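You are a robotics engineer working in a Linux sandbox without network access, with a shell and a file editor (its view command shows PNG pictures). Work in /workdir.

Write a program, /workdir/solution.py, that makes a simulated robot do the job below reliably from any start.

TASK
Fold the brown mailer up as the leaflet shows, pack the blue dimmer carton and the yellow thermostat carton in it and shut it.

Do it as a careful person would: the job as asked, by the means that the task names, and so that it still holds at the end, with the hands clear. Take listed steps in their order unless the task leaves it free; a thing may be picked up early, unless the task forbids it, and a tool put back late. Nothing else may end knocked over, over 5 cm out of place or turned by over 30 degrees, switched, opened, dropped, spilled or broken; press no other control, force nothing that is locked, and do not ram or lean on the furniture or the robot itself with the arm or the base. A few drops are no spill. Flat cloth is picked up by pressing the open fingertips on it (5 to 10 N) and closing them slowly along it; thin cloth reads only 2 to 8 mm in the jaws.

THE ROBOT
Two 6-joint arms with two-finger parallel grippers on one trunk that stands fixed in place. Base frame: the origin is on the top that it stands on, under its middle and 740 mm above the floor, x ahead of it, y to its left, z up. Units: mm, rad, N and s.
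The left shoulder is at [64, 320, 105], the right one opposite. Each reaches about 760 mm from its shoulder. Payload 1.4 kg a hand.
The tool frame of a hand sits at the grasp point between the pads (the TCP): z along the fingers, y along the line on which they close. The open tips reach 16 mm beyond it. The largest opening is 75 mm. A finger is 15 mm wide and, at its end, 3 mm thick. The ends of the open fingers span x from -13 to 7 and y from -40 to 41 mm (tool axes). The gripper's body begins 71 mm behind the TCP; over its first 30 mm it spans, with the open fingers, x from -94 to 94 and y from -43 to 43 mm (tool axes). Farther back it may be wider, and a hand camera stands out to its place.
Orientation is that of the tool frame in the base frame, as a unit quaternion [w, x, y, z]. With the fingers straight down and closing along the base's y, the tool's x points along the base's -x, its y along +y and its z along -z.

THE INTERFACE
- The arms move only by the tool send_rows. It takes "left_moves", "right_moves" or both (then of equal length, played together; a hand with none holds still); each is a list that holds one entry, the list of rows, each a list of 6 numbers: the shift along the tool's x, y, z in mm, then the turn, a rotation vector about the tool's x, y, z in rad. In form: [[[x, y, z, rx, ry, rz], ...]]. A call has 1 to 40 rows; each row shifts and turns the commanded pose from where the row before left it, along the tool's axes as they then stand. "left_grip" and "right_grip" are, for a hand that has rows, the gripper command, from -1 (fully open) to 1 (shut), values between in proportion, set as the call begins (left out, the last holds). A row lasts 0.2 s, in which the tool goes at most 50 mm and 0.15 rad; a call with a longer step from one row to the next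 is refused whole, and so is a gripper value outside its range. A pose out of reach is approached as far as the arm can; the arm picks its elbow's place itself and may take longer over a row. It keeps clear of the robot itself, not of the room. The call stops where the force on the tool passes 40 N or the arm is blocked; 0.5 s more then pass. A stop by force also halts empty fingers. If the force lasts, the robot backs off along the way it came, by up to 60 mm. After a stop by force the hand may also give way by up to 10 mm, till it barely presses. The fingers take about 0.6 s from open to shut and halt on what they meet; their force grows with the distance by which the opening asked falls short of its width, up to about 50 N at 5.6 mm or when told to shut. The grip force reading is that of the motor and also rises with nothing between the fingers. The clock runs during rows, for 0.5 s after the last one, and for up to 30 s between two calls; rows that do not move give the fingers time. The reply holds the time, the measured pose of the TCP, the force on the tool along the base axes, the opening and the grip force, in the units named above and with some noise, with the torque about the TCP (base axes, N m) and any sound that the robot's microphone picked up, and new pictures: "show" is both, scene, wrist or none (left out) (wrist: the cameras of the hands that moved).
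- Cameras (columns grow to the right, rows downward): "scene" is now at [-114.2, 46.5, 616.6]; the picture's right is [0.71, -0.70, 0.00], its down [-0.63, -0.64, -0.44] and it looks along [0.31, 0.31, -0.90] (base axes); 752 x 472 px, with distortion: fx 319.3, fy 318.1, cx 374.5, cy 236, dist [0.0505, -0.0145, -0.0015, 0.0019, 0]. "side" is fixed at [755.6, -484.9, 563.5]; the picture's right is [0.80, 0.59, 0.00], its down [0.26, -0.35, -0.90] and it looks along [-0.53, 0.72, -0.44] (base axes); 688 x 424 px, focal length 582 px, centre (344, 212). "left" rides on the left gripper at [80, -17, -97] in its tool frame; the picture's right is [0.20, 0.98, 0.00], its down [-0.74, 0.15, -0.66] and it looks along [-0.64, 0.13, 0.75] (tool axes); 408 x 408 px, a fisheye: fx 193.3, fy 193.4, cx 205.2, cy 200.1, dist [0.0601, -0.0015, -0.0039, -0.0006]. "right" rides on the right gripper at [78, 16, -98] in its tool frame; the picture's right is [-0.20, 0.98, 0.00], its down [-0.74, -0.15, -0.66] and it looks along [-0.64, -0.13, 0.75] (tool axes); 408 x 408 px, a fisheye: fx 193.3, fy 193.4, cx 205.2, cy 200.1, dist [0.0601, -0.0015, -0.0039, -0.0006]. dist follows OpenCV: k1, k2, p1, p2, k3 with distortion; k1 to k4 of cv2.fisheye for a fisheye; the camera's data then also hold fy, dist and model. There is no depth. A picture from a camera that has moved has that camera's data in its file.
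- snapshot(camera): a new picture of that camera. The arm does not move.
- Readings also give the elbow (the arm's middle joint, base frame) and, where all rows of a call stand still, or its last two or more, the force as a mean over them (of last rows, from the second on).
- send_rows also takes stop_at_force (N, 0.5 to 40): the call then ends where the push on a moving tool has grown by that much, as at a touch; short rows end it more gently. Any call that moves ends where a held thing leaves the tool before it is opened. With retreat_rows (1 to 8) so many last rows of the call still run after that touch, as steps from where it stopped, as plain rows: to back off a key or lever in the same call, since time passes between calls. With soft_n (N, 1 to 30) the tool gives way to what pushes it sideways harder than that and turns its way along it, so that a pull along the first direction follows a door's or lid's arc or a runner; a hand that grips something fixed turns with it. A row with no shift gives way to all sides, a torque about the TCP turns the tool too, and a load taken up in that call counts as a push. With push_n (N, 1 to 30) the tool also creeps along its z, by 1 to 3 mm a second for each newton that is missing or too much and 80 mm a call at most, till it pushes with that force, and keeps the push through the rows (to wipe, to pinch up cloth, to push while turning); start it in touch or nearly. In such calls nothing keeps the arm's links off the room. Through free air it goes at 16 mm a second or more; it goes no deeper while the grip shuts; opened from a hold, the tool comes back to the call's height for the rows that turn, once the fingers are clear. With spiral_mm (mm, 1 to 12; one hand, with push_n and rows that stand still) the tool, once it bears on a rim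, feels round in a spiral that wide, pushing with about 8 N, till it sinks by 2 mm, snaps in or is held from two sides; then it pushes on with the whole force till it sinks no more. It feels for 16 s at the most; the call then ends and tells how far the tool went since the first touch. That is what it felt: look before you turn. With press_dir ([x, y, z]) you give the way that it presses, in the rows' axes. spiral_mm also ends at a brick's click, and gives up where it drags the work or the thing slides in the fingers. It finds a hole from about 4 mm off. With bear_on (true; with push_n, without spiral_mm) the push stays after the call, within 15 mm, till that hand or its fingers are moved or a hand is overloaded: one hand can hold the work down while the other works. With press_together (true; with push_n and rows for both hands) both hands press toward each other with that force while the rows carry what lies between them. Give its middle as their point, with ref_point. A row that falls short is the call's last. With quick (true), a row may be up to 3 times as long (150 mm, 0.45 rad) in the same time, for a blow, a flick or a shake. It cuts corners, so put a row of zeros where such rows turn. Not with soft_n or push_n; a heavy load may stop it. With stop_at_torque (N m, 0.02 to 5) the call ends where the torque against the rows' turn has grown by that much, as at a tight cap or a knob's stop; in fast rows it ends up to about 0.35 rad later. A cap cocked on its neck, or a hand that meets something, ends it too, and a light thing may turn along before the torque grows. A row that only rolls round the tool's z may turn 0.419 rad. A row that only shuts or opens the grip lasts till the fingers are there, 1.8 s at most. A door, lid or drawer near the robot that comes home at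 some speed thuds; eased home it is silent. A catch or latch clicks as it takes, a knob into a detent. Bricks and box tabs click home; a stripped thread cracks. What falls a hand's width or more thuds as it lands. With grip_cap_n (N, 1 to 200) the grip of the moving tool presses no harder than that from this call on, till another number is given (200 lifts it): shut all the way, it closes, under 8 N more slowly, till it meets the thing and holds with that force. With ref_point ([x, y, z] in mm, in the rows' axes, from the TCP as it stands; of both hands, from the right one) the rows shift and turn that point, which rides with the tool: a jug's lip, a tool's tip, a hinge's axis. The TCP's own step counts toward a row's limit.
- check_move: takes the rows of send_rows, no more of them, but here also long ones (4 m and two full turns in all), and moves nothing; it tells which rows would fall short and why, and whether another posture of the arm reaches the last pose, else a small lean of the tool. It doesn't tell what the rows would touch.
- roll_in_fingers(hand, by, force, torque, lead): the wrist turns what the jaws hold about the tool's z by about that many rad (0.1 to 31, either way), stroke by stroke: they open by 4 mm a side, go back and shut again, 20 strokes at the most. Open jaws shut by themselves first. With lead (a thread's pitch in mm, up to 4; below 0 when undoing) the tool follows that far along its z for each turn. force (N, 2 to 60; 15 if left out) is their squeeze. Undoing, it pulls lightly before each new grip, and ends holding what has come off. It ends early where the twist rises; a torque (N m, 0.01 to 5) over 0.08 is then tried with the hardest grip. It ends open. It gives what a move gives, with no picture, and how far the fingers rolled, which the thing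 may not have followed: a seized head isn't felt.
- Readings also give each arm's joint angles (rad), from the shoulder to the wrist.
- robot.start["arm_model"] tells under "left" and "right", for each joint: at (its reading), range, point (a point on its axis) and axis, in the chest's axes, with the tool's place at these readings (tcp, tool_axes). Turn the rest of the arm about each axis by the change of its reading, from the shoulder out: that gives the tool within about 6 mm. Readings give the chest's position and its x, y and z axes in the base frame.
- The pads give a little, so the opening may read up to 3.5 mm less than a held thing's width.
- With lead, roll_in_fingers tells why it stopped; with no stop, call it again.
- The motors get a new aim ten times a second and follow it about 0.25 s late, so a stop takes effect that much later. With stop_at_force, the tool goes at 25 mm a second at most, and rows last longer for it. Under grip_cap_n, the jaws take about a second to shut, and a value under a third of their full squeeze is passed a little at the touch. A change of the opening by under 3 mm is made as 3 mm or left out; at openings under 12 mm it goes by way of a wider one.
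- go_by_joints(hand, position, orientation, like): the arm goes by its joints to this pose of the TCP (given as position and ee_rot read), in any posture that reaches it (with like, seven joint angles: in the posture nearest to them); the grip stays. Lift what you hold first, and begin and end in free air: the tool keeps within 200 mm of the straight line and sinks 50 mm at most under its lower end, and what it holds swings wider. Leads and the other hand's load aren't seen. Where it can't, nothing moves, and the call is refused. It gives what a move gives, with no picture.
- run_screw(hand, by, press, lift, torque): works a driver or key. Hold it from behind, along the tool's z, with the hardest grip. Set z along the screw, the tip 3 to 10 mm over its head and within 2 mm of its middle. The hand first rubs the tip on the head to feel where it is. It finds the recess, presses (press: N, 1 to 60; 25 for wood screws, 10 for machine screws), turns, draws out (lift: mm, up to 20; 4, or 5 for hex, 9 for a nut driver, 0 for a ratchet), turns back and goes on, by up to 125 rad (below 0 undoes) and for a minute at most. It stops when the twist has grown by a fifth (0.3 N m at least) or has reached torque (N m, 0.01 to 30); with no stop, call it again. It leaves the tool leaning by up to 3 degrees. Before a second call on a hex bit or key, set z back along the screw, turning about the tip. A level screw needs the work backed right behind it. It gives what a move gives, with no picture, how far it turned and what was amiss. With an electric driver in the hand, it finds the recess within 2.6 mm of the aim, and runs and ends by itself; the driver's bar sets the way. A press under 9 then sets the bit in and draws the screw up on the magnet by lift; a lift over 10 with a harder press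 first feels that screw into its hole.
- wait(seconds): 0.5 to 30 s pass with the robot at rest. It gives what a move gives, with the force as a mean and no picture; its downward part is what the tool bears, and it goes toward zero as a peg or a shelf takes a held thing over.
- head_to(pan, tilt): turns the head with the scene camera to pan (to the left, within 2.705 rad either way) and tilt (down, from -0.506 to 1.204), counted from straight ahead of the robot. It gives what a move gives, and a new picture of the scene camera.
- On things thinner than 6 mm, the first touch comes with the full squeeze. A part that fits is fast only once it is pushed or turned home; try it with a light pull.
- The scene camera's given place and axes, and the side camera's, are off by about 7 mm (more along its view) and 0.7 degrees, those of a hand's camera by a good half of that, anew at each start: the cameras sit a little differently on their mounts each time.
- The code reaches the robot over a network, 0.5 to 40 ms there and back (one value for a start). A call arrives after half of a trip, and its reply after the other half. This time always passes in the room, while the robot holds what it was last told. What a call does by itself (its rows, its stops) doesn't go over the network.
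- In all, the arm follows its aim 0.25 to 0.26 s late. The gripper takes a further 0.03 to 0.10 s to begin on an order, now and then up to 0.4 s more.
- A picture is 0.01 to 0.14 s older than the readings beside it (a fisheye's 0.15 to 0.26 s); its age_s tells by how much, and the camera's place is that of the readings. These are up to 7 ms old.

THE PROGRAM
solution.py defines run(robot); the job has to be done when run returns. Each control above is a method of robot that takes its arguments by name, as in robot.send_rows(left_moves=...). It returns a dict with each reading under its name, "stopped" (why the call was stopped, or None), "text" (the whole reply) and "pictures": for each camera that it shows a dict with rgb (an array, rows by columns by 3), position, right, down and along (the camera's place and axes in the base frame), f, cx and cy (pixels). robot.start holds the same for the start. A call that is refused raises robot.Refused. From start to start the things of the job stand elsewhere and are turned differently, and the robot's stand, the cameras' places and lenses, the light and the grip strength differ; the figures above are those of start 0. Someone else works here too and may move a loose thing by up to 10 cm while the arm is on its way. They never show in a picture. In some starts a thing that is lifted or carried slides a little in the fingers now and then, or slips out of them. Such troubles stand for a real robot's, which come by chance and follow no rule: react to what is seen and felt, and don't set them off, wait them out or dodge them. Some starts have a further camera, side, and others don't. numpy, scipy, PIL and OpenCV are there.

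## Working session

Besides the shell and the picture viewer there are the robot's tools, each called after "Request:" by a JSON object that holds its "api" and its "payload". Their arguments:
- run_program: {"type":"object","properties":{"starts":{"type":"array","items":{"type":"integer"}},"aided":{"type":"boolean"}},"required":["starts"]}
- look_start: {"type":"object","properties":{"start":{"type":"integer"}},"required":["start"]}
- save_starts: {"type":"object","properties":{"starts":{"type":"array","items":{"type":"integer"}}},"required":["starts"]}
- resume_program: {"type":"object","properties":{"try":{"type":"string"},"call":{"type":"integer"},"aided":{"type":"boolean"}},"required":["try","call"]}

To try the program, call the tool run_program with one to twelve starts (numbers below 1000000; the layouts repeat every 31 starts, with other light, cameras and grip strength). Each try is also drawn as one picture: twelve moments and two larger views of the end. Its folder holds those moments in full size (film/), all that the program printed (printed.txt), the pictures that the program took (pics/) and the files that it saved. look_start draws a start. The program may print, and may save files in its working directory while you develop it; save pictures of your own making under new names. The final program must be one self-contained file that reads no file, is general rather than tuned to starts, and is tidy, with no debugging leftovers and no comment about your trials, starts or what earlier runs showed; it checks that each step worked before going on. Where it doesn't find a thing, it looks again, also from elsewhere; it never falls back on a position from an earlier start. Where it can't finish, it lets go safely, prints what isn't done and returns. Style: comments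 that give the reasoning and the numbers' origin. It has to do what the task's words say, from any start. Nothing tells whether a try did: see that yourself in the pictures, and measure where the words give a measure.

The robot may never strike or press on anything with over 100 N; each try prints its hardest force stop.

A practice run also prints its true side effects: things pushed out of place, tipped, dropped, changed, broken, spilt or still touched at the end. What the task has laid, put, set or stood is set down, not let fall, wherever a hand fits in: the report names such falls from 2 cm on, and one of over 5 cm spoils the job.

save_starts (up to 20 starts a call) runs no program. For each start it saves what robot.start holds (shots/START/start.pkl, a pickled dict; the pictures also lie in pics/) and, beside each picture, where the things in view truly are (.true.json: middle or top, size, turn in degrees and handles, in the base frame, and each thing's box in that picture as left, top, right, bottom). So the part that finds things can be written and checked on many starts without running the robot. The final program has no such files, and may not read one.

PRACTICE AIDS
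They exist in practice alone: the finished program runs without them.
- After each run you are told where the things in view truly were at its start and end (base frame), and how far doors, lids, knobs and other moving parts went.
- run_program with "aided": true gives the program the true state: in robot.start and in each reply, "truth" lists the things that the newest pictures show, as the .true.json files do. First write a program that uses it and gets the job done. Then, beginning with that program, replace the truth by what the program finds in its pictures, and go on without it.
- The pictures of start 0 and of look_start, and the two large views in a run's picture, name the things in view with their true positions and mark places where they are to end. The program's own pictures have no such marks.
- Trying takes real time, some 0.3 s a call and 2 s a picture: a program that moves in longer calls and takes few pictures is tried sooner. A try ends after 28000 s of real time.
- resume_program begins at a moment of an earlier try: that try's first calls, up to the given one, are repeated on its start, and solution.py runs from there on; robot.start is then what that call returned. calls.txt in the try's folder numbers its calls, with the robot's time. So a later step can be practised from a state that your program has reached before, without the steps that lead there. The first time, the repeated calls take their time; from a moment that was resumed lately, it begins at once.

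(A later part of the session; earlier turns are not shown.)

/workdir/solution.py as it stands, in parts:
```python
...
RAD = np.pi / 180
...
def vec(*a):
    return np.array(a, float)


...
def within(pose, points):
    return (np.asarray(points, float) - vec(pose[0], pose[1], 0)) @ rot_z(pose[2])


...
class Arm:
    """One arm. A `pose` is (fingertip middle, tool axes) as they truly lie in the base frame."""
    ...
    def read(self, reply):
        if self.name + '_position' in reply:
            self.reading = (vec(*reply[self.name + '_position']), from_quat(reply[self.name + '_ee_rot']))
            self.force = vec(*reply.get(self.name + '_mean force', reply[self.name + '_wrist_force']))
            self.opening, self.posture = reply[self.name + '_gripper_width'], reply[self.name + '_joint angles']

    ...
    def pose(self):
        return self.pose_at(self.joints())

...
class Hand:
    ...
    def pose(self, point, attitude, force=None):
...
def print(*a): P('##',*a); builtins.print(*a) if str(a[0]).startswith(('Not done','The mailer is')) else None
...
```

```bash
cd /workdir && for s in 70 73; do echo "#### $s"; cut -c1-200 runs/094_start$s/out.txt | grep -v "^   [0-9]* t[0-9]* seen\|^survey\|plan.*here [0-9.]* cpu" | sed -n '/fold the wings and the tuck #1/,$p' | sed 's/ lbe=[0-9]* lfe=[0-9]*//; s/ liw=[0-9]*//; s/ low=[0-9]* lwt=[0-9]*//; s/ rbe=[0-9]* rfe=[0-9]*//; s/ riw=[0-9]*//; s/ row=[0-9]* rwt=[0-9]*//' ; done
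```

```text
#### 70
== 435 t953 fold the wings and the tuck #1
  !! call 441 fold the wings and the tuck: right hand out of reach, approached as far as the arm can: row 1 (row 1: joint 5 at its end (1 is at the shoulder); short by 8.0 mm and 0.0 rad)
  !! call 443 fold the wings and the tuck: right hand out of reach, approached as far as the arm can: row 1 (row 1: joint 5 at its end (1 is at the shoulder); short by 32.0 mm and 0.017 rad)
## a hand fell short of its way
450 t987 seen [307. -17.] -92 d0.003 s0.91 e[3.7 2.6] -0.2 f87 b90 L[-1, 1]
== 450 t987 fold the wings and the tuck #2
459       twisted: l [-107.8   63.1  119.2] e[-1.6 -0.2 -1.3] F[-0.3 -1.2 -0.1] w2 r [ 52.   36.6 173.6] e[ 0.1  0.6 18.1] F[ 1.6 -0.6  4.5] w2 | M[306.0, -20.0] -92.0 t0 llw=-2 l
468       released: l [-108.7   60.2  119.2] e[-2.4  0.5 -1.3] F[-0.3  1.1 -0.5] w2 r [138.5  60.2 120. ] e[ 0.8 -1.2 -0.5] F[-4.8 -5.  -1.3] w30 | M[306.0, -18.0] -94.0 t0 low=90
474       pinched: l [-107.8   60.4  119. ] e[-2.3  0.4 -1.4] F[-0.8  0.9 -0.2] w2 r [ 44.5  60.1 117.3] e[-0.  -4.1  1.5] F[ 1.  -2.8  0.6] w7 | M[304.0, -16.0] -95.0 t0 bw=90 lbe=90 rb
477       released: l [-143.1   43.2  119.6] e[-1.2 -4.6 -0.9] F[ 5.2 -6.7 -0.5] w30 r [ 43.3  61.4 117.4] e[-0.3 -1.6  1.6] F[ 0.9 -1.6 -0.6] w7 | M[306.0, -16.0] -96.0 t0 bw=90 lbe=90 llw=53 low=90 
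483       pinched: l [-48.8  60.6 119.1] e[-1.2 -0.8  3.8] F[-0.8 -4.9  0.5] w7 r [ 43.5  60.6 117.3] e[-1.1 -3.7  1.4] F[ 1.2 -2.4  0.2] w7 | M[303.0, -17.0] -94.0 t0 bw=90 lbe=90 llw=172 lwt=
486       wings done: l [-128.    47.3  113.8] e[-0.7 -0.5 -1.8] F[ 1.7 -0.7  2.1] w36 r [125.4  47.9 116. ] e[-0.2 -3.2 -0.2] F[-0.6 -1.1  0.3] w36 | M[313.0, -18.0] -93.0 t0 llw
489 t1088 seen [317. -15.] -93 d0.005 s0.87 e[3.5 2.8] -0.2 f87 b89 t35 w+106 w-109 L[-1, 1]
   plan lower the lid: here 0.57 -> [295.   0. -90.] 0.30 cpu101
498 t1109 seen [300.  -2.] -90 d0.005 s0.86 e[4.  2.4] -0.5 f87 b88 l8 t31 w+108(103) w-109 L[-1, 1]
== 498 t1109 lower the lid #1
501       lid 46: r [  7.3  -8.7 130.5] e[-10.1   6.8  18.6] F[-1.   1.9  2.7] w0 | M[299.0, 6.0] -90.0 t0 bw=91 fw=89 llw=101 lwt=82 l=52 rlw=103 tf=60
502       lid 54: r [  7.  -10.3 126. ] e[-7.3  6.4 15.8] F[-1.5  2.3  2.4] w0 | M[299.0, 6.0] -90.0 t0 bw=91 fw=89 llw=101 lwt=82 l=55 rlw=103 tf=60
505 t1136 seen [300.   8.] -90 d0.008 s0.81 e[5.  2.9] 0.8 f87 b89 l36 t58 w+110(103) w-109(101) L[-1, 1]
== 505 t1136 tuck the lid in #1
510       seated: l [-20.7  70.   44.4] e[-2.7  1.2 -1.6] F[ 0.1  2.9 -0.3] w0 r [ -2.5 -15.7 141.7] e[-1.5 -1.7  2.5] F[-1.4  1.9  2.2] w71 | M[295.0, 6.0] -91.0 t0 bw=91 fw=89 l
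511       wedge 42 82 [-1.8  1.6  4.8]: l [-19.   63.6  46.1] e[-2.2  4.   0.4] F[-0.3  0.6 -0.1] w0 r [ -2.4 -14.1 135.9] e[-0.8 -8.1  2.6] F[-1.8  3.2  4.3] w61 | M[295.0, 6.0] -91.0 t0 bw=91 fw=89 
512       wedge 47 100 [-1.2  1.3  6.3]: l [-18.5  62.5  45.9] e[-1.6 10.3  0.2] F[-0.4 -1.2 -0.2] w0 r [ -1.7 -16.2 126. ] e[ -0.6 -13.5   0.3] F[-1.1  1.4  4.8] w52 | M[296.0, 6.0] -91.0 t0 bw=91 fw
513       wedge 52 117 [-4.2 -0.8  8.5]: l [-16.9  62.8  45.9] e[-1.1 14.8  0.2] F[-0.7  0.3 -0.3] w0 r [ -3.7 -18.6 119.3] e[ -5.3 -16.1   0.2] F[ 0.1 -1.3  4.7] w41 | M[297.0, 7.0] -91.0 t0 bw=91 fw
514       wedge 61 117 [-5.4 -0.6  8.2]: l [-17.1  62.9  45.9] e[-1.2 14.9  0.2] F[-0.1  2.3  0.2] w0 r [ -5.  -24.5 106.8] e[ -7.5 -14.4  -0. ] F[ 0.5 -1.9  2.9] w41 | M[297.0, 7.0] -91.0 t0 bw=91 fw
515       wedge 70 113 [-6.3  1.6 10.7]: l [-15.7  62.4  45.4] e[-0.9 13.2 -0.2] F[0.1 1.5 0.2] w0 r [ -4.8 -29.5  97. ] e[-8.4 -9.2  4.1] F[ 1.5 -1.9  3.2] w41 | M[299.0, 8.0] -91.0 t0 bw=91 fw=90 lb
521 t1178 seen [305.   1.] -90 d0.010 s0.82 e[3.2 2.9] 0.4 f88 b89 l33 t59 w+101 w-98 L[-1, 1]
== 521 t1178 tuck the lid in #2
526       seated: l [-20.   68.   43.5] e[-1.7  0.9 -2.5] F[-0.1  3.3 -0.1] w0 r [ -3.4 -12.8 144. ] e[-1.  -1.2  0.8] F[ 1.  -1.1 -1.6] w71 | M[302.0, -2.0] -90.0 t0 bw=91 llw=10
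527       wedge 42 82 [-3.   5.7  6.5]: l [-20.1  63.8  43.4] e[-1.8  6.1 -2.2] F[ 0.3  4.6 -0.2] w0 r [ -5.1 -11.8 137.5] e[-2.2 -4.1  4.3] F[-1.6  3.5  3.2] w61 | M[302.0, -2.0] -90.0 t0 bw=91 fw=89
528       wedge 47 100 [-2.6 -0.5  6.8]: l [-19.2  63.7  43.9] e[-1.8 12.4 -1.7] F[0.8 6.9 0.5] w0 r [ -3.6 -18.7 126.6] e[ -2.  -15.5   0.6] F[-1.   0.1  4.5] w51 | M[302.0, -1.0] -90.0 t0 bw=90 fw=8
529       wedge 52 117 [-5.8 -5.3  8. ]: l [-18.8  62.7  44.7] e[-2.7 19.9 -0.9] F[0.6 7.5 0.1] w0 r [ -4.3 -27.9 118.9] e[ -6.4 -21.   -0.8] F[-0.  -2.7  4.5] w41 | M[307.0, 1.0] -91.0 t0 bw=90 fw=89
530       wedge 61 117 [-6.4 -6.1  5.8]: l [-18.8  62.8  44.7] e[-2.7 20.  -0.9] F[0.2 5.4 0.6] w0 r [ -4.7 -34.9 104.4] e[ -7.8 -20.2  -3. ] F[-0.4 -2.5  4.4] w41 | M[307.0, 1.0] -91.0 t0 bw=90 fw=90
531       wedge 70 113 [-7.1 -3.3  7.5]: l [-17.7  61.7  45.4] e[-2.6 18.6 -0.2] F[-0.6  1.2 -0.2] w0 r [ -4.4 -40.2  93.8] e[ -8.7 -14.4   0.4] F[-0.9 -1.8  3.8] w41 | M[310.0, 2.0] -91.0 t0 bw=91 fw
537 t1220 seen [321.   1.] -86 d0.002 s0.91 e[4.8 2.6] -0.3 f89 b94 l40 t100 w+98(103) w-97 L[-1, 1]
== 537 t1220 tuck the lid in #3
542       seated: l [-19.   64.4  43.7] e[-1.6  1.7 -2.3] F[0.8 2.6 0.3] w0 r [ -3.6 -22.1 125.1] e[-3.2 -4.6  2.7] F[-0.9  1.9  2. ] w53 | M[322.0, -1.0] -87.0 t0 bw=91 fw=91 llw
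543       wedge 42 82 [-2.3  9.3  3.5]: l [-19.   63.1  45.6] e[-3.2  7.9  0.1] F[-0.9 -0.4 -0.9] w0 r [ -2.8 -10.7 134.5] e[-1.8 -0.7  1.4] F[ 1.1 -3.8 -1.6] w61 | M[320.0, -1.0] -86.0 t0 bw=91 fw=91
544       wedge 47 100 [-4.1  5.9  9.3]: l [-18.8  62.7  45.4] e[-2.9 13.9  0. ] F[-0.4 -0.8 -0.7] w0 r [ -4.6 -14.9 129. ] e[-4.  -9.7  2.7] F[-1.4  3.1  4.5] w51 | M[320.0, -1.0] -86.0 t0 bw=91 fw=9
545       wedge 52 117 [-2.5 15.9 13.4]: l [-15.6  63.5  45.9] e[-1.7 10.7  0.5] F[-2.4 -4.5 -0.8] w0 r [ -4.3   2.3 124.2] e[-3.6 -0.1  3.6] F[-2.   4.5  2.7] w41 | M[314.0, -3.0] -82.0 t0 bw=91 fw=9
546       wedge 61 117 [-2.3 18.7 18.3]: l [-15.6  63.4  45.9] e[-1.7 10.6  0.5] F[-1.4 -1.4 -0.1] w0 r [ -4.4  -1.  116.9] e[-3.8  4.3  8.2] F[-1.7  3.   2.3] w41 | M[314.0, -3.0] -82.0 t0 bw=91 fw=9
547       wedge 70 113 [-2.4 17.4 19.5]: l [-15.3  63.8  45.7] e[-1.9  6.8  0.2] F[-0.8 -1.4 -0.7] w0 r [ -4.9  -6.5 105.8] e[-3.6  6.2 11.2] F[-0.9  3.1  2.8] w41 | M[313.0, -3.0] -82.0 t0 bw=91 fw=9
553 t1261 seen [300. -15.] -74 d0.000 s0.99 e[3.3 3. ] 0.3 f88 b93 l47 t77 w+101 w-102 L[-1, 1]
== 553 t1261 tuck the lid in #4
558       seated: l [-18.3  70.4  48.8] e[-1.9  2.7  2.8] F[-0.   1.   1.9] w0 r [ -0.6 -27.9 118. ] e[-0.6 -3.   1.6] F[0.9 1.5 1.9] w64 | M[297.0, -17.0] -74.0 t0 bw=91 fw=91 lbe=90 llw=101 l
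559       wedge 42 82 [-1.5  8.5  2.6]: l [-18.4  64.4  46.5] e[-0.8  6.   1.4] F[-1.9 -3.  -0.4] w0 r [ -2.4  -7.9 133.6] e[-1.4 -1.5  0.9] F[-0.1 -6.  -2.8] w61 | M[297.0, -18.0] -74.0 t0 bw=91 fw=9
560       wedge 47 100 [-3.5  2.4  6.1]: l [-18.5  63.5  45.6] e[ 0.2 12.8  1.1] F[ 0.8  3.4 -0. ] w0 r [ -4.7 -15.9 125.8] e[ -4.  -13.8  -0.4] F[0.3 3.2 4.7] w51 | M[298.0, -18.0] -74.0 t0 bw=91 fw=
561       wedge 52 117 [-4.8 -5.1  3.2]: l [-16.8  63.3  46.2] e[ 2.9 19.6  1.9] F[-1.7  0.1  0.4] w0 r [-11.5 -27.  114. ] e[ -7.9 -21.8  -7.6] F[ 0.7 -2.   3.5] w41 | M[304.0, -20.0] -70.0 t0 bw=90 
562       wedge 61 117 [-4.2 -4.4  0.9]: l [-16.8  63.4  46.2] e[ 3.  19.7  1.9] F[-0.8  1.8 -0.1] w0 r [-11.3 -32.5  99.6] e[ -7.6 -19.6 -10.8] F[-0.4  0.5  4.1] w41 | M[304.0, -20.0] -70.0 t0 bw=90 
563       wedge 70 113 [-7.1 -0.4  7.9]: l [-15.7  63.3  46. ] e[ 2.3 18.2  1.4] F[-1.6  1.  -1.9] w0 r [-14.6 -35.5  94.2] e[ -9.8 -12.   -2.1] F[0.4 0.2 4.9] w41 | M[306.0, -19.0] -69.0 t0 bw=90 fw=
569 t1302 seen [333. -37.] -55 d0.000 s0.99 e[4.1 3.1] -0.0 f89 b93 l51 t67 w+101 w-102 L[-1, 1]
== 569 t1302 tuck the lid in #5
574       seated: l [-14.4  72.   48.1] e[0.7 2.9 2.1] F[-0.5  0.6  1. ] w0 r [  0.3 -31.3 112.6] e[-0.3 -2.  -0.5] F[-0.1  2.4  0.9] w68 | M[329.0, -40.0] -55.0 t0 bw=90 fw=91 lbe=90 llw=101 l
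575       wedge 42 82 [1.  7.9 1.7]: l [-17.1  65.1  45.1] e[1.2 6.6 0. ] F[ 0.3  1.1 -0.3] w0 r [  0.7  -8.9 132.8] e[ 0.5 -1.5  1.4] F[-1.9 -7.7 -3. ] w61 | M[330.0, -40.0] -55.0 t0 bw=90 fw=91 lbe=
576       wedge 47 100 [-2.8  1.   3.4]: l [-16.5  64.3  44.9] e[ 2.4 12.7  0.3] F[1.1 2.5 1.1] w0 r [ -2.3 -17.2 123.1] e[ -4.8 -14.5  -0.8] F[1.9 2.  3.4] w51 | M[330.0, -39.0] -55.0 t0 bw=90 fw=91 
577       wedge 52 117 [-4.  -6.7  1.8]: l [-16.6  64.5  44.7] e[ 4.3 18.5  0.3] F[-0.3  2.8 -0.7] w0 r [ -8.6 -27.3 112.6] e[ -8.6 -23.1  -6.5] F[ 0.9 -1.2  4.1] w41 | M[335.0, -40.0] -52.0 t0 bw=90 
578       wedge 61 117 [-3.3 -6.2 -1.7]: l [-16.6  64.7  44.7] e[ 4.3 18.6  0.3] F[ 0.   3.6 -0.3] w0 r [ -8.2 -32.9  97. ] e[ -8.3 -21.4 -11.2] F[ 1.8 -0.1  3.1] w41 | M[335.0, -40.0] -52.0 t0 bw=90 
579       wedge 70 113 [-5.4 -1.8  5.7]: l [-16.   64.3  44.7] e[ 3.7 17.   0.2] F[ 0.1  2.9 -0.7] w0 r [-11.3 -35.7  92. ] e[ -9.8 -13.7  -2.7] F[ 2.8 -0.6  6. ] w41 | M[337.0, -39.0] -51.0 t0 bw=90 
585 t1343 seen [346. -37.] -47 d0.000 s0.99 e[3.5 3.1] 0.6 f90 b92 l53 t64 w+101 w-109 L[-1, 1]
## could not tuck the lid in
## Not done: tuck the lid in; press the lid shut
calls 585 t 1343.1 cpu 125 05:47:51
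#### 73
== 421 t949 fold the wings and the tuck #1
430       twisted: l [-105.2   63.2  120.1] e[-0.4  0.4 -0.4] F[-0.1 -0.8 -0.2] w2 r [ 53.8  38.7 172.6] e[ 0.3  2.6 18.4] F[0.5 0.5 2.7] w2 | M[252.0, -1.0] -90.0 t0 llw=-3 low=9
439       released: l [-105.1   62.8  120.1] e[-1.3  1.9 -0.4] F[ 0.4 -0.9  0.6] w2 r [140.4  52.8 118.5] e[ 0.2 -2.4 -2. ] F[-2.  -2.1  0.2] w30 | M[254.0, 0.0] -90.0 t0 llw=-2 l
445       pinched: l [-104.4   61.5  119.9] e[-1.3  1.9 -0.5] F[-0.3 -0.   0.3] w2 r [ 47.1  60.2 118. ] e[ 0.1 -4.   2.1] F[ 0.4 -3.3  0.6] w7 | M[250.0, 4.0] -93.0 t0 bw=90 lbe=90 rbe=
448       released: l [-139.3   46.2  120. ] e[ 0.3 -2.3 -0.5] F[ 4.3 -4.7 -1.7] w30 r [ 46.4  59.3 118.1] e[ 0.3 -1.9  2.2] F[ 0.4 -3.4 -0.4] w7 | M[253.0, 3.0] -93.0 t0 bw=90 lbe=90 llw=54 low=90 lw
454       pinched: l [-47.3  60.6 118. ] e[-0.1 -1.2  2.2] F[-1.8 -5.2  0.4] w7 r [ 45.1  61.1 117.9] e[ 0.1 -4.2  2.1] F[ 1.8 -1.5  0.7] w7 | M[248.0, 1.0] -92.0 t0 bw=90 lbe=90 llw=172 low=90
457       wings done: l [-127.5   47.3  114.5] e[-0.2 -0.9 -1.8] F[ 0.9 -1.4 -1.1] w36 r [125.4  49.4 115.3] e[-0.2  0.9 -1. ] F[2.9 4.1 0.7] w36 | M[260.0, -1.0] -90.0 t0 llw=101
460 t1051 seen [262.  -1.] -90 d0.004 s0.87 e[1.8 0.1] 0.1 f88 b89 t54 w+106 w-120 L[-1, 1]
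== 460 t1051 lower the lid #1
463       lid 46: r [  8.4  -9.2 131.7] e[-9.5  6.1 19.4] F[-0.3  1.4  2.7] w0 | M[261.0, 7.0] -89.0 t0 bw=91 fw=90 llw=101 lwt=88 l=51 rlw=103 tf=61
464       lid 54: r [  7.9 -10.7 125.7] e[-5.9  6.  15.3] F[-0.3  1.5  2.4] w0 | M[261.0, 7.0] -89.0 t0 bw=91 fw=90 llw=101 lwt=88 l=55 rlw=103 tf=61
467 t1079 seen [261.   7.] -90 d0.008 s0.80 e[3.1 0.7] 0.3 f89 b89 l35 t58 w+107 w-120(101) L[-1, 1]
== 467 t1079 tuck the lid in #1
472       seated: l [-16.8  68.5  44.6] e[-0.7  1.5 -1.4] F[ 0.1  1.5 -0.6] w0 r [ -0.7 -14.6 144.3] e[-1.  -0.3  3.4] F[-0.1  1.8  1.4] w71 | M[258.0, 6.0] -90.0 t0 bw=91 llw=101
473       wedge 42 82 [-1.7  2.6  5.7]: l [-15.5  63.3  44.8] e[-0.7  5.7 -0.7] F[0.4 5.3 0.7] w0 r [ -0.  -15.  136.7] e[-0.7 -7.   3.5] F[-1.8  3.6  4.1] w61 | M[258.0, 7.0] -90.0 t0 bw=91 fw=90 lbe
474       wedge 47 100 [-2.   1.4  7.7]: l [-15.4  62.9  44.9] e[-0.1 11.8 -0.5] F[-0.8  1.8  0.1] w0 r [ -0.3 -17.1 127.4] e[ -1.4 -13.2   1.7] F[-1.6  0.4  4.7] w51 | M[258.0, 7.0] -90.0 t0 bw=91 fw
475       wedge 52 117 [-5.2 -0.4 10.5]: l [-13.8  62.3  45.3] e[-0.3 16.4 -0.1] F[-0.5 -0.1 -0.2] w0 r [ -1.5 -20.1 121.3] e[ -6.4 -15.3   2.5] F[ 0.3 -1.8  3.5] w42 | M[260.0, 9.0] -90.0 t0 bw=91 fw
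476       wedge 61 117 [-5.3 -1.6  8.3]: l [-13.8  62.4  45.3] e[-0.3 16.5 -0.1] F[-0.9  1.1 -0.6] w0 r [ -1.6 -27.3 107. ] e[ -7.4 -14.9   0.6] F[-3.2 -2.   4.2] w42 | M[260.0, 9.0] -90.0 t0 bw=91 fw
477       wedge 70 113 [-6.4  1.5 11.1]: l [-13.5  62.8  45.4] e[-0.2 14.7  0. ] F[-1.1 -0.1 -0.2] w0 r [ -2.7 -30.5  97.4] e[-8.6 -9.   4.9] F[-1.1 -0.6  3.1] w42 | M[261.0, 9.0] -90.0 t0 bw=91 fw=90
483 t1120 seen [266.   8.] -90 d0.000 s1.00 e[2.9 0.1] -0.6 f89 b93 l59 t105 w+90(103) w-120(101) L[-1, 1]
== 483 t1120 tuck the lid in #2
488       seated: l [-13.5  63.4  43.5] e[-0.9  2.7 -2.5] F[-0.   1.8 -0.7] w0 r [  1.  -34.2 100.7] e[-5.1 -1.2  8.4] F[ 0.  -0.6  1.3] w51 | M[269.0, 12.0] -91.0 t0 bw=91 fw=90 lbe=90 llw=101
489       wedge 42 82 [-1.7  4.6  3.5]: l [-12.   63.1  44.6] e[-0.2 10.9 -1. ] F[-0.3  0.4 -0.6] w0 r [  3.3 -18.2 134.6] e[-0.7 -5.   1.3] F[ 1.5 -4.7 -2.6] w61 | M[268.0, 12.0] -90.0 t0 bw=91 fw=90
490       wedge 47 100 [-1.9  5.1  5.9]: l [-11.9  63.1  44.6] e[ 0.3 16.3 -0.8] F[-0.6  0.4 -0.7] w0 r [  3.1 -17.6 125.7] e[-1.3 -9.6 -0.1] F[-2.1  2.1  3.9] w52 | M[267.0, 12.0] -90.0 t0 bw=91 fw=9
491       wedge 52 117 [-2.5  1.9  7. ]: l [-12.   62.7  44.6] e[ 0.5 19.1 -0.8] F[0.1 2.3 0. ] w0 r [  2.5 -20.  117.8] e[ -3.6 -13.2  -1.2] F[ 0.2 -0.7  3. ] w42 | M[267.0, 12.0] -90.0 t0 bw=91 fw=9
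492       wedge 61 117 [-2.4  1.7  7.2]: l [-12.   62.6  44.6] e[ 0.4 19.1 -0.8] F[-0.2  3.4  0.1] w0 r [  2.7 -26.3 105.8] e[ -4.4 -11.9  -0.8] F[-3.   0.3  3.7] w42 | M[267.0, 12.0] -90.0 t0 bw=91 f
493       wedge 70 113 [-3.4  3.8  9.1]: l [-12.1  62.9  44.6] e[ 0.1 16.1 -0.8] F[-0.5  0.6 -0.8] w0 r [  1.8 -29.5  95.4] e[-5.4 -6.9  2.6] F[-1.2 -0.8  3. ] w41 | M[267.0, 12.0] -90.0 t0 bw=91 fw=9
499 t1163 seen [276.   1.] -86 d0.007 s0.81 e[3.1 0.3] 0.3 f90 b93 l28 t60 w+102 w-119(101) L[-1, 1]
== 499 t1163 tuck the lid in #3
504       seated: l [-16.9  67.8  42.8] e[-1.5  0.8 -3.2] F[ 0.9  2.2 -0.5] w0 r [  1.   -5.1 148.5] e[ 0.2  0.  -0.4] F[0.3 2.3 0. ] w71 | M[273.0, 1.0] -86.0 t0 bw=90 llw=101 lo
505       wedge 42 82 [-2.9  6.7  5.6]: l [-16.7  63.2  44. ] e[-1.5  6.6 -1.4] F[-1.  -1.4  0.2] w0 r [ -1.9 -11.8 136.6] e[-2.1 -3.1  3.4] F[-1.1  2.5  2.2] w62 | M[274.0, 1.0] -86.0 t0 bw=90 fw=90 
506       wedge 47 100 [-3.4 -0.3  7.4]: l [-16.2  63.1  44. ] e[-0.4 13.1 -1.2] F[-1.3  1.3 -0.8] w0 r [ -2.5 -19.7 127.1] e[ -3.  -15.5   0.9] F[-0.8  0.6  4.3] w52 | M[274.0, 1.0] -86.0 t0 bw=90 fw
507       wedge 52 117 [-5.7 -5.1  8.5]: l [-13.5  62.8  44.3] e[ 0.9 20.1 -0.8] F[-1.   3.5 -0.4] w0 r [ -3.1 -27.9 119.4] e[ -6.8 -20.8  -0.8] F[-0.4 -2.2  4.9] w42 | M[278.0, 3.0] -86.0 t0 bw=90 fw
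508       wedge 61 117 [-6.3 -7.3  6.7]: l [-13.7  63.4  44.2] e[ 0.7 20.7 -0.9] F[-0.7  3.8  0. ] w0 r [ -3.7 -36.2 105.4] e[ -8.2 -21.4  -2.7] F[-0.4 -3.2  4.5] w40 | M[278.0, 3.0] -86.0 t0 bw=90 fw
509       wedge 70 113 [-7.4 -4.   8.7]: l [-13.4  63.1  44.9] e[-0.1 20.3 -0.3] F[-1.2  1.  -0.2] w0 r [ -4.  -41.2  95. ] e[ -9.2 -15.    1. ] F[-0.7 -2.1  3.9] w40 | M[281.0, 4.0] -86.0 t0 bw=91 fw
515 t1204 seen [289.   1.] -81 d0.004 s0.97 e[2.2 0.2] -0.5 f90 b93 l45 t79 w+104 w-119(101) L[-1, 1]
== 515 t1204 tuck the lid in #4
520       seated: l [-14.1  67.2  42.5] e[-0.8  1.1 -3.5] F[1.1 3.  0. ] w0 r [  0.2 -27.5 122.3] e[-1.6 -3.   2.4] F[1.1 1.1 1.7] w64 | M[287.0, 2.0] -81.0 t0 bw=91 fw=91 llw=101
521       wedge 42 82 [-1.3  7.5  3.8]: l [-14.8  63.3  43.7] e[-0.5  8.1 -1.6] F[ 0.7  3.7 -0.2] w0 r [  0.6 -12.4 134.9] e[-0.9 -2.5  1.8] F[ 1.1 -6.9 -3.1] w60 | M[288.0, 2.0] -81.0 t0 bw=91 fw=91 
522       wedge 47 100 [-2.1  0.1  6.9]: l [-14.7  63.1  43.5] e[ 0.4 14.4 -1.4] F[0.3 4.5 0.3] w0 r [ -0.4 -20.7 126.6] e[ -2.2 -15.9   0.1] F[0.4 0.5 3.2] w52 | M[288.0, 2.0] -81.0 t0 bw=90 fw=91 lb
523       wedge 52 117 [-4.4 -8.7  3.2]: l [-13.9  63.4  43.5] e[ 0.9 20.1 -1.3] F[-0.3  4.8  0.1] w0 r [ -2.  -30.8 114. ] e[ -5.7 -25.4  -7.1] F[-0.8 -1.9  3.9] w42 | M[290.0, 3.0] -81.0 t0 bw=90 fw
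524       wedge 61 117 [-4.2 -8.4  1. ]: l [-14.2  63.   43.5] e[ 0.7 20.7 -1.3] F[-0.4  3.8  0. ] w0 r [ -2.  -37.6  99.7] e[ -6.1 -23.5  -9.8] F[-1.4 -1.2  2.6] w40 | M[291.0, 3.0] -81.0 t0 bw=90 fw
525       wedge 70 113 [-4.9 -4.3  6.4]: l [-13.8  63.2  43.9] e[ 0.1 19.8 -1. ] F[-0.7  2.1 -0.9] w0 r [ -2.1 -40.8  92.7] e[ -6.6 -16.1  -2.6] F[-0.3 -0.9  4.3] w39 | M[293.0, 4.0] -81.0 t0 bw=90 fw
531 t1244 seen [318. -13.] -65 d0.000 s0.99 e[ 2.  -0.4] 0.0 f90 b93 l49 t86 w+104 w-101 L[-1, 1]
== 531 t1244 tuck the lid in #5
536       seated: l [-12.7  66.9  47.6] e[-0.2  3.   1.6] F[-0.   0.7  1.8] w0 r [  1.9 -32.6 113.2] e[-1.6 -4.2  1.3] F[1.  4.3 2.6] w60 | M[317.0, -11.0] -65.0 t0 bw=90 fw=91 lbe=90 llw=101 l
537       wedge 42 82 [0.  7.2 2.6]: l [-12.5  64.1  45. ] e[1.3 8.9 0.1] F[-0.5  1.  -0. ] w0 r [  3.6 -12.8 133.7] e[-0.5 -2.6  1.6] F[-0.8 -5.8 -2.5] w60 | M[316.0, -11.0] -65.0 t0 bw=90 fw=91 lbe=
538       wedge 47 100 [-0.9 -0.2  5.6]: l [-12.8  62.9  44.7] e[ 2.8 15.1  0.3] F[2.1 4.7 0.7] w0 r [  2.3 -22.  125.4] e[ -2.5 -16.5  -0. ] F[2.  1.1 3.7] w51 | M[317.0, -11.0] -65.0 t0 bw=90 fw=91 
539       wedge 52 117 [ 0.8 16.5 12.9]: l [-12.5  62.9  44.4] e[ 4.  14.6  0.3] F[1.6 3.  0.1] w0 r [  2.   -1.5 123.8] e[-2.2 -1.2  2.8] F[0.6 2.7 1.3] w41 | M[315.0, -14.0] -63.0 t0 bw=90 fw=91 lbe
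540       wedge 61 117 [ 1.  18.9 17.9]: l [-12.1  63.5  44.3] e[ 4.  14.3  0.2] F[0.3 1.7 0.5] w0 r [  2.6  -4.2 116.6] e[-2.2  2.4  6.4] F[0.9 3.4 1.8] w41 | M[314.0, -14.0] -63.0 t0 bw=91 fw=91 lbe
541       wedge 70 113 [ 1.4 18.2 18.4]: l [-11.7  62.9  44.5] e[2.2 9.4 0.2] F[-1.  -0.   0.1] w0 r [  3.1  -9.4 104.7] e[-1.1  4.9  8.3] F[0.8 4.1 2.1] w41 | M[313.0, -14.0] -62.0 t0 bw=91 fw=91 lbe
547 t1285 seen [302. -46.] -54 d0.000 s0.97 e[ 1.9 -0.1] -0.4 f90 b93 l51 t72 w+104 w-106 L[-1, 1]
## could not tuck the lid in
## Not done: tuck the lid in; press the lid shut
calls 547 t 1285.2 cpu 111 05:46:52
```

```bash
cd /workdir && cat > tmp/t11.py <<'EOF'
# lid steps: true lid/tuck/back/front per call
import sys,pickle,glob,os,re; sys.path.insert(0,'/workdir'); os.chdir('/workdir/tmp')
from solution import *
import builtins; print=builtins.print
st=pickle.load(open('../shots/0/start.pkl','rb')); arms={n:Arm(n,st) for n in('left','right')}
for d in sorted(glob.glob(f'../runs/{sys.argv[1]}*')):
    if not os.path.exists(d+'/log.pkl'): continue
    log=pickle.load(open(d+'/log.pkl','rb')); M=None; H={}; line=''; last=None; tag=None; tries=0
    for e in log:
        r=e['reply']; now={}
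        for t in r.get('truth') or []:
            if t['name']=='brown mailer': M=vec(*t['centre'][:2],t['yaw']*RAD)
            elif 'now' in t: now[''.join(w[0] for w in t['name'].split()[2:])]=t['now']
        H.update(now)
        for A in arms.values(): A.read(r)
        if not e['tag'].startswith(('tuck','press the lid')): continue
        A=arms['right']; A.command,A.offset,_=e['cmd']['right']; p=within(M,A.pose()[0])
        if e['name']=='head_to':
            if line and p[2]<140 and abs(p[0])>200: print(d[8:],line,f"=> l{H.get('l',0):.0f} t{H.get('tf',0):.0f} M{M[:2].round()} {M[2]/RAD:.0f}"); line=''
            continue
        if abs(p[0])<60:
            if not line: line=f"{e['n']} {e['tag'][:5]}"
            line+=f" [{p[1]:.0f},{p[2]:.0f} w{A.opening:.0f}: "+' '.join(f"{k[0]}{now[k]:.0f}" for k in('l','tf') if k in now)+']'
EOF
python3 tmp/t11.py 094 | cut -c1-330; python3 tmp/t11.py 093 | cut -c1-330;  python3 tmp/t11.py 084 | cut -c1-330
```

```text
094_start62 501 tuck  [3,168 w71: l31 t61] [-9,144 w71: l37 t64] [-11,136 w61: l43 t80] [-12,126 w51: l48 t102] [-16,119 w42: l53 t115] [-23,106 w42: l62 t115] [-26,93 w41: l68 t115] [-26,93 w41: l68 t115] [-29,90 w54: l67 t104] [-50,118 w54: l67 t104] => l67 t104 M[261.  12.] -91
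094_start62 514 press [-12,134 w0: l67 t104] [-22,66 w0: l91 t88] [-22,66 w0: l91 t88] [-24,75 w0: l91 t88] [-24,123 w0: l91 t88] => l91 t88 M[261.  11.] -91
094_start67 473 tuck  [-0,174 w75: l31 t61] [-15,148 w75: l33 t61] [-16,138 w61: l44 t74] [-19,130 w52: l48 t95] [-20,122 w41: l52 t115] [-27,108 w41: l61 t115] [-30,98 w41: l64 t113] [-30,98 w41: l64 t113] [-35,96 w54: l61 t104] [-56,127 w54: l52 t73] => l30 t60 M[304.  -2.] -89
094_start67 489 tuck  [0,171 w71: l30 t60] [-14,145 w71: l38 t61] [-13,137 w61: l48 t69] [-20,127 w51: l56 t87] [-26,119 w42: l61 t102] [-30,112 w41: l64 t107] [-34,97 w41: l71 t107] [-34,97 w41: l71 t106] [-36,88 w54: l69 t103] [-58,120 w54: l69 t103] => l69 t103 M[308.   0.] -89
094_start67 502 press [-21,130 w0: l69 t103] [-29,64 w0: l92 t88] [-29,64 w0: l92 t88] [-31,77 w0: l92 t88] [-30,124 w0: l92 t88] => l92 t88 M[308.  -1.] -89
094_start70 509 tuck  [-3,165 w71: l31 t60] [-16,142 w71: l39 t64] [-14,136 w61: l43 t80] [-16,126 w52: l48 t101] [-19,119 w41: l52 t115] [-24,107 w41: l59 t115] [-30,97 w41: l64 t114] [-30,97 w41: l64 t114] [-34,97 w54: l61 t105] [-56,128 w54: l51 t73] => l30 t63 M[302.  -2.] -90
094_start70 525 tuck  [1,170 w71: l30 t63] [-13,144 w71: l38 t64] [-12,137 w61: l49 t68] [-19,127 w51: l58 t82] [-28,119 w41: l64 t92] [-35,104 w41: l73 t89] [-40,94 w41: l78 t84] [-40,94 w41: l78 t84] [-44,92 w54: l72 t80] [-66,123 w54: l51 t68] => l42 t68 M[316.  -2.] -86
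094_start70 541 tuck  [-12,151 w53: l43 t68] [-22,125 w53: l63 t68] [-11,135 w61: l53 t68] [-15,129 w51: l63 t68] [2,124 w41: l63 t67] [-1,117 w41: l69 t67] [-7,106 w41: l77 t67] [-7,106 w41: l77 t67] [-9,103 w54: l82 t67] [-28,127 w54: l69 t67] => l49 t67 M[297. -18.] -74
094_start70 557 tuck  [-25,146 w64: l49 t67] [-28,118 w64: l59 t67] [-8,134 w61: l55 t67] [-16,126 w51: l64 t67] [-27,114 w41: l73 t67] [-32,100 w41: l82 t67] [-35,94 w41: l85 t61] [-36,94 w41: l85 t61] [-41,90 w54: l82 t63] [-67,119 w54: l54 t66] => l53 t66 M[329. -40.] -55
094_start71 509 tuck  [-4,168 w71: l31 t62] [-17,142 w71: l38 t66] [-17,135 w62: l42 t83] [-16,126 w52: l47 t105] [-21,119 w42: l52 t115] [-28,106 w39: l60 t115] [-31,95 w39: l66 t115] [-31,95 w39: l66 t115] [-35,94 w54: l64 t104] [-58,121 w54: l63 t104] => l63 t104 M[321.  -3.] -92
094_start71 522 press [-17,138 w0: l63 t104] [-28,66 w0: l91 t88] [-28,66 w0: l91 t88] [-30,76 w0: l91 t88] [-30,123 w0: l91 t88] => l91 t88 M[320.  -4.] -92
094_start73 471 tuck  [-3,170 w71: l31 t61] [-15,144 w71: l37 t64] [-15,137 w61: l44 t79] [-17,127 w51: l49 t100] [-20,121 w42: l53 t115] [-27,107 w42: l62 t115] [-30,97 w42: l65 t114] [-31,97 w42: l65 t114] [-34,95 w54: l62 t104] [-58,119 w54: l61 t104] => l61 t104 M[263.   8.] -89
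094_start73 487 tuck  [-38,120 w52: l61 t104] [-34,101 w51: l59 t106] [-18,135 w61: l38 t87] [-18,126 w52: l46 t101] [-20,118 w42: l51 t115] [-26,106 w42: l60 t115] [-29,95 w41: l65 t115] [-29,95 w41: l65 t115] [-34,96 w54: l62 t105] [-56,125 w54: l53 t74] => l31 t60 M[273.   1.] -86
094_start73 503 tuck  [10,176 w71: l31 t60] [-5,148 w71: l35 t60] [-12,137 w62: l50 t68] [-20,127 w52: l58 t85] [-28,119 w42: l63 t96] [-36,105 w40: l72 t90] [-41,95 w40: l77 t86] [-41,95 w40: l77 t86] [-42,94 w54: l74 t81] [-67,122 w54: l52 t68] => l47 t68 M[287.   1.] -81
094_start73 519 tuck  [-23,151 w64: l47 t68] [-28,122 w64: l56 t70] [-12,135 w60: l52 t70] [-21,127 w52: l61 t72] [-31,114 w42: l72 t73] [-38,100 w40: l80 t74] [-41,93 w39: l84 t71] [-41,93 w39: l84 t71] [-45,91 w54: l77 t73] [-70,120 w54: l52 t68] => l51 t68 M[316. -13.] -65
094_start73 535 tuck  [-30,142 w60: l51 t68] [-33,113 w60: l64 t69] [-13,134 w60: l53 t69] [-22,125 w51: l63 t69] [-1,124 w41: l63 t68] [-4,117 w41: l69 t68] [-9,105 w41: l77 t68] [-10,104 w41: l77 t68] [-12,99 w54: l83 t68] [-23,124 w54: l70 t68] => l51 t69 M[300. -46.] -54
094_start76 569 tuck  [-3,166 w70: l31 t62] [-16,142 w70: l39 t65] [-16,134 w61: l43 t82] [-17,124 w51: l49 t103] [-22,116 w41: l54 t115] [-29,104 w42: l62 t115] [-34,95 w41: l68 t111] [-34,95 w41: l68 t111] [-36,91 w54: l66 t104] [-57,119 w54: l66 t104] => l66 t104 M[255.  18.] -89
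094_start76 582 press [-17,137 w0: l66 t104] [-28,65 w0: l91 t88] [-28,65 w0: l91 t88] [-29,74 w0: l91 t88] [-30,120 w0: l91 t88] => l91 t88 M[255.  18.] -89
094_start85 502 tuck  [-6,165 w71: l31 t61] [-19,140 w71: l39 t66] [-17,134 w61: l41 t83] [-16,125 w51: l46 t104] [-20,118 w41: l51 t115] [-26,104 w41: l60 t115] [-30,95 w40: l65 t115] [-30,95 w40: l65 t115] [-35,93 w54: l63 t104] [-54,127 w54: l51 t75] => l30 t64 M[296.   6.] -89
094_start85 518 tuck  [10,171 w75: l30 t64] [-12,151 w75: l43 t64] [-15,135 w61: l46 t77] [-18,125 w51: l52 t99] [-22,114 w42: l58 t115] [-27,101 w41: l67 t115] [-33,91 w41: l73 t111] [-33,90 w41: l73 t111] [-35,88 w54: l71 t102] [-57,120 w54: l71 t102] => l71 t102 M[299.   7.] -90
094_start85 531 press [-22,127 w0: l71 t102] [-28,64 w0: l91 t88] [-28,64 w0: l91 t88] [-28,76 w0: l91 t88] [-28,122 w0: l91 t88] => l91 t88 M[298.   7.] -89
094_start87 520 tuck  [1,165 w71: l31 t62] [-12,143 w71: l38 t65] [-12,135 w61: l44 t82] [-14,125 w51: l48 t102] [-18,116 w42: l54 t115] [-25,104 w42: l62 t115] [-27,95 w39: l66 t115] [-28,95 w39: l66 t115] [-32,94 w54: l63 t104] [-55,118 w54: l62 t104] => l62 t104 M[259.  15.] -92
094_start87 533 press [-14,139 w0: l62 t104] [-24,66 w0: l91 t88] [-24,66 w0: l91 t88] [-24,77 w0: l91 t88] [-25,120 w0: l91 t88] => l91 t88 M[259.  15.] -92
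093_start42 529 tuck  [-7,166 w71: l32 t62] [-19,140 w71: l39 t65] [-17,134 w61: l42 t81] [-17,125 w51: l46 t102] [-21,117 w42: l52 t115] [-27,103 w42: l61 t115] [-30,94 w42: l66 t115] [-30,94 w42: l66 t115] [-35,92 w55: l63 t104] [-58,117 w54: l62 t104] => l62 t104 M[256.  13.] -90
093_start42 545 tuck  [-41,116 w51: l62 t104] [-36,92 w51: l65 t105] [-16,132 w61: l38 t92] [-17,123 w51: l46 t104] [-22,113 w42: l54 t115] [-27,101 w42: l61 t115] [-34,93 w40: l69 t111] [-34,93 w40: l69 t111] [-36,89 w54: l66 t103] [-57,117 w54: l66 t103] => l66 t103 M[258.  17.] -90
093_start42 558 press [-20,134 w0: l66 t103] [-29,65 w0: l91 t88] [-29,65 w0: l91 t88] [-31,74 w0: l91 t88] [-31,122 w0: l91 t88] => l91 t88 M[258.  17.] -90
084_start6 455 tuck  [-4,165 w71: l31 t61] [-15,139 w71: l41 t67] [-15,132 w61: l44 t84] [-16,123 w52: l50 t105] [-21,116 w42: l55 t115] [-27,102 w42: l64 t115] [-30,92 w40: l69 t115] [-30,92 w40: l69 t115] [-34,89 w55: l67 t104] [-56,120 w55: l64 t104] => l64 t104 M[321.  35.] -88
084_start6 468 press [-14,137 w0: l64 t104] [-24,65 w0: l91 t88] [-24,65 w0: l91 t88] [-28,74 w0: l91 t88] [-29,124 w0: l91 t88] => l91 t88 M[321.  35.] -88
084_start8 443 tuck  [-0,169 w70: l31 t60] [-14,144 w71: l38 t63] [-14,137 w61: l47 t72] [-19,127 w52: l53 t92] [-25,117 w42: l60 t108] [-32,102 w42: l69 t108] [-37,90 w42: l76 t102] [-37,90 w42: l76 t101] [-38,89 w54: l76 t101] [-60,122 w54: l76 t101] => l76 t101 M[305.   5.] -90
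084_start8 456 press [-24,121 w0: l76 t101] [-29,64 w0: l92 t88] [-30,75 w0: l91 t88] [-30,121 w0: l91 t88] => l91 t88 M[305.   5.] -90
```

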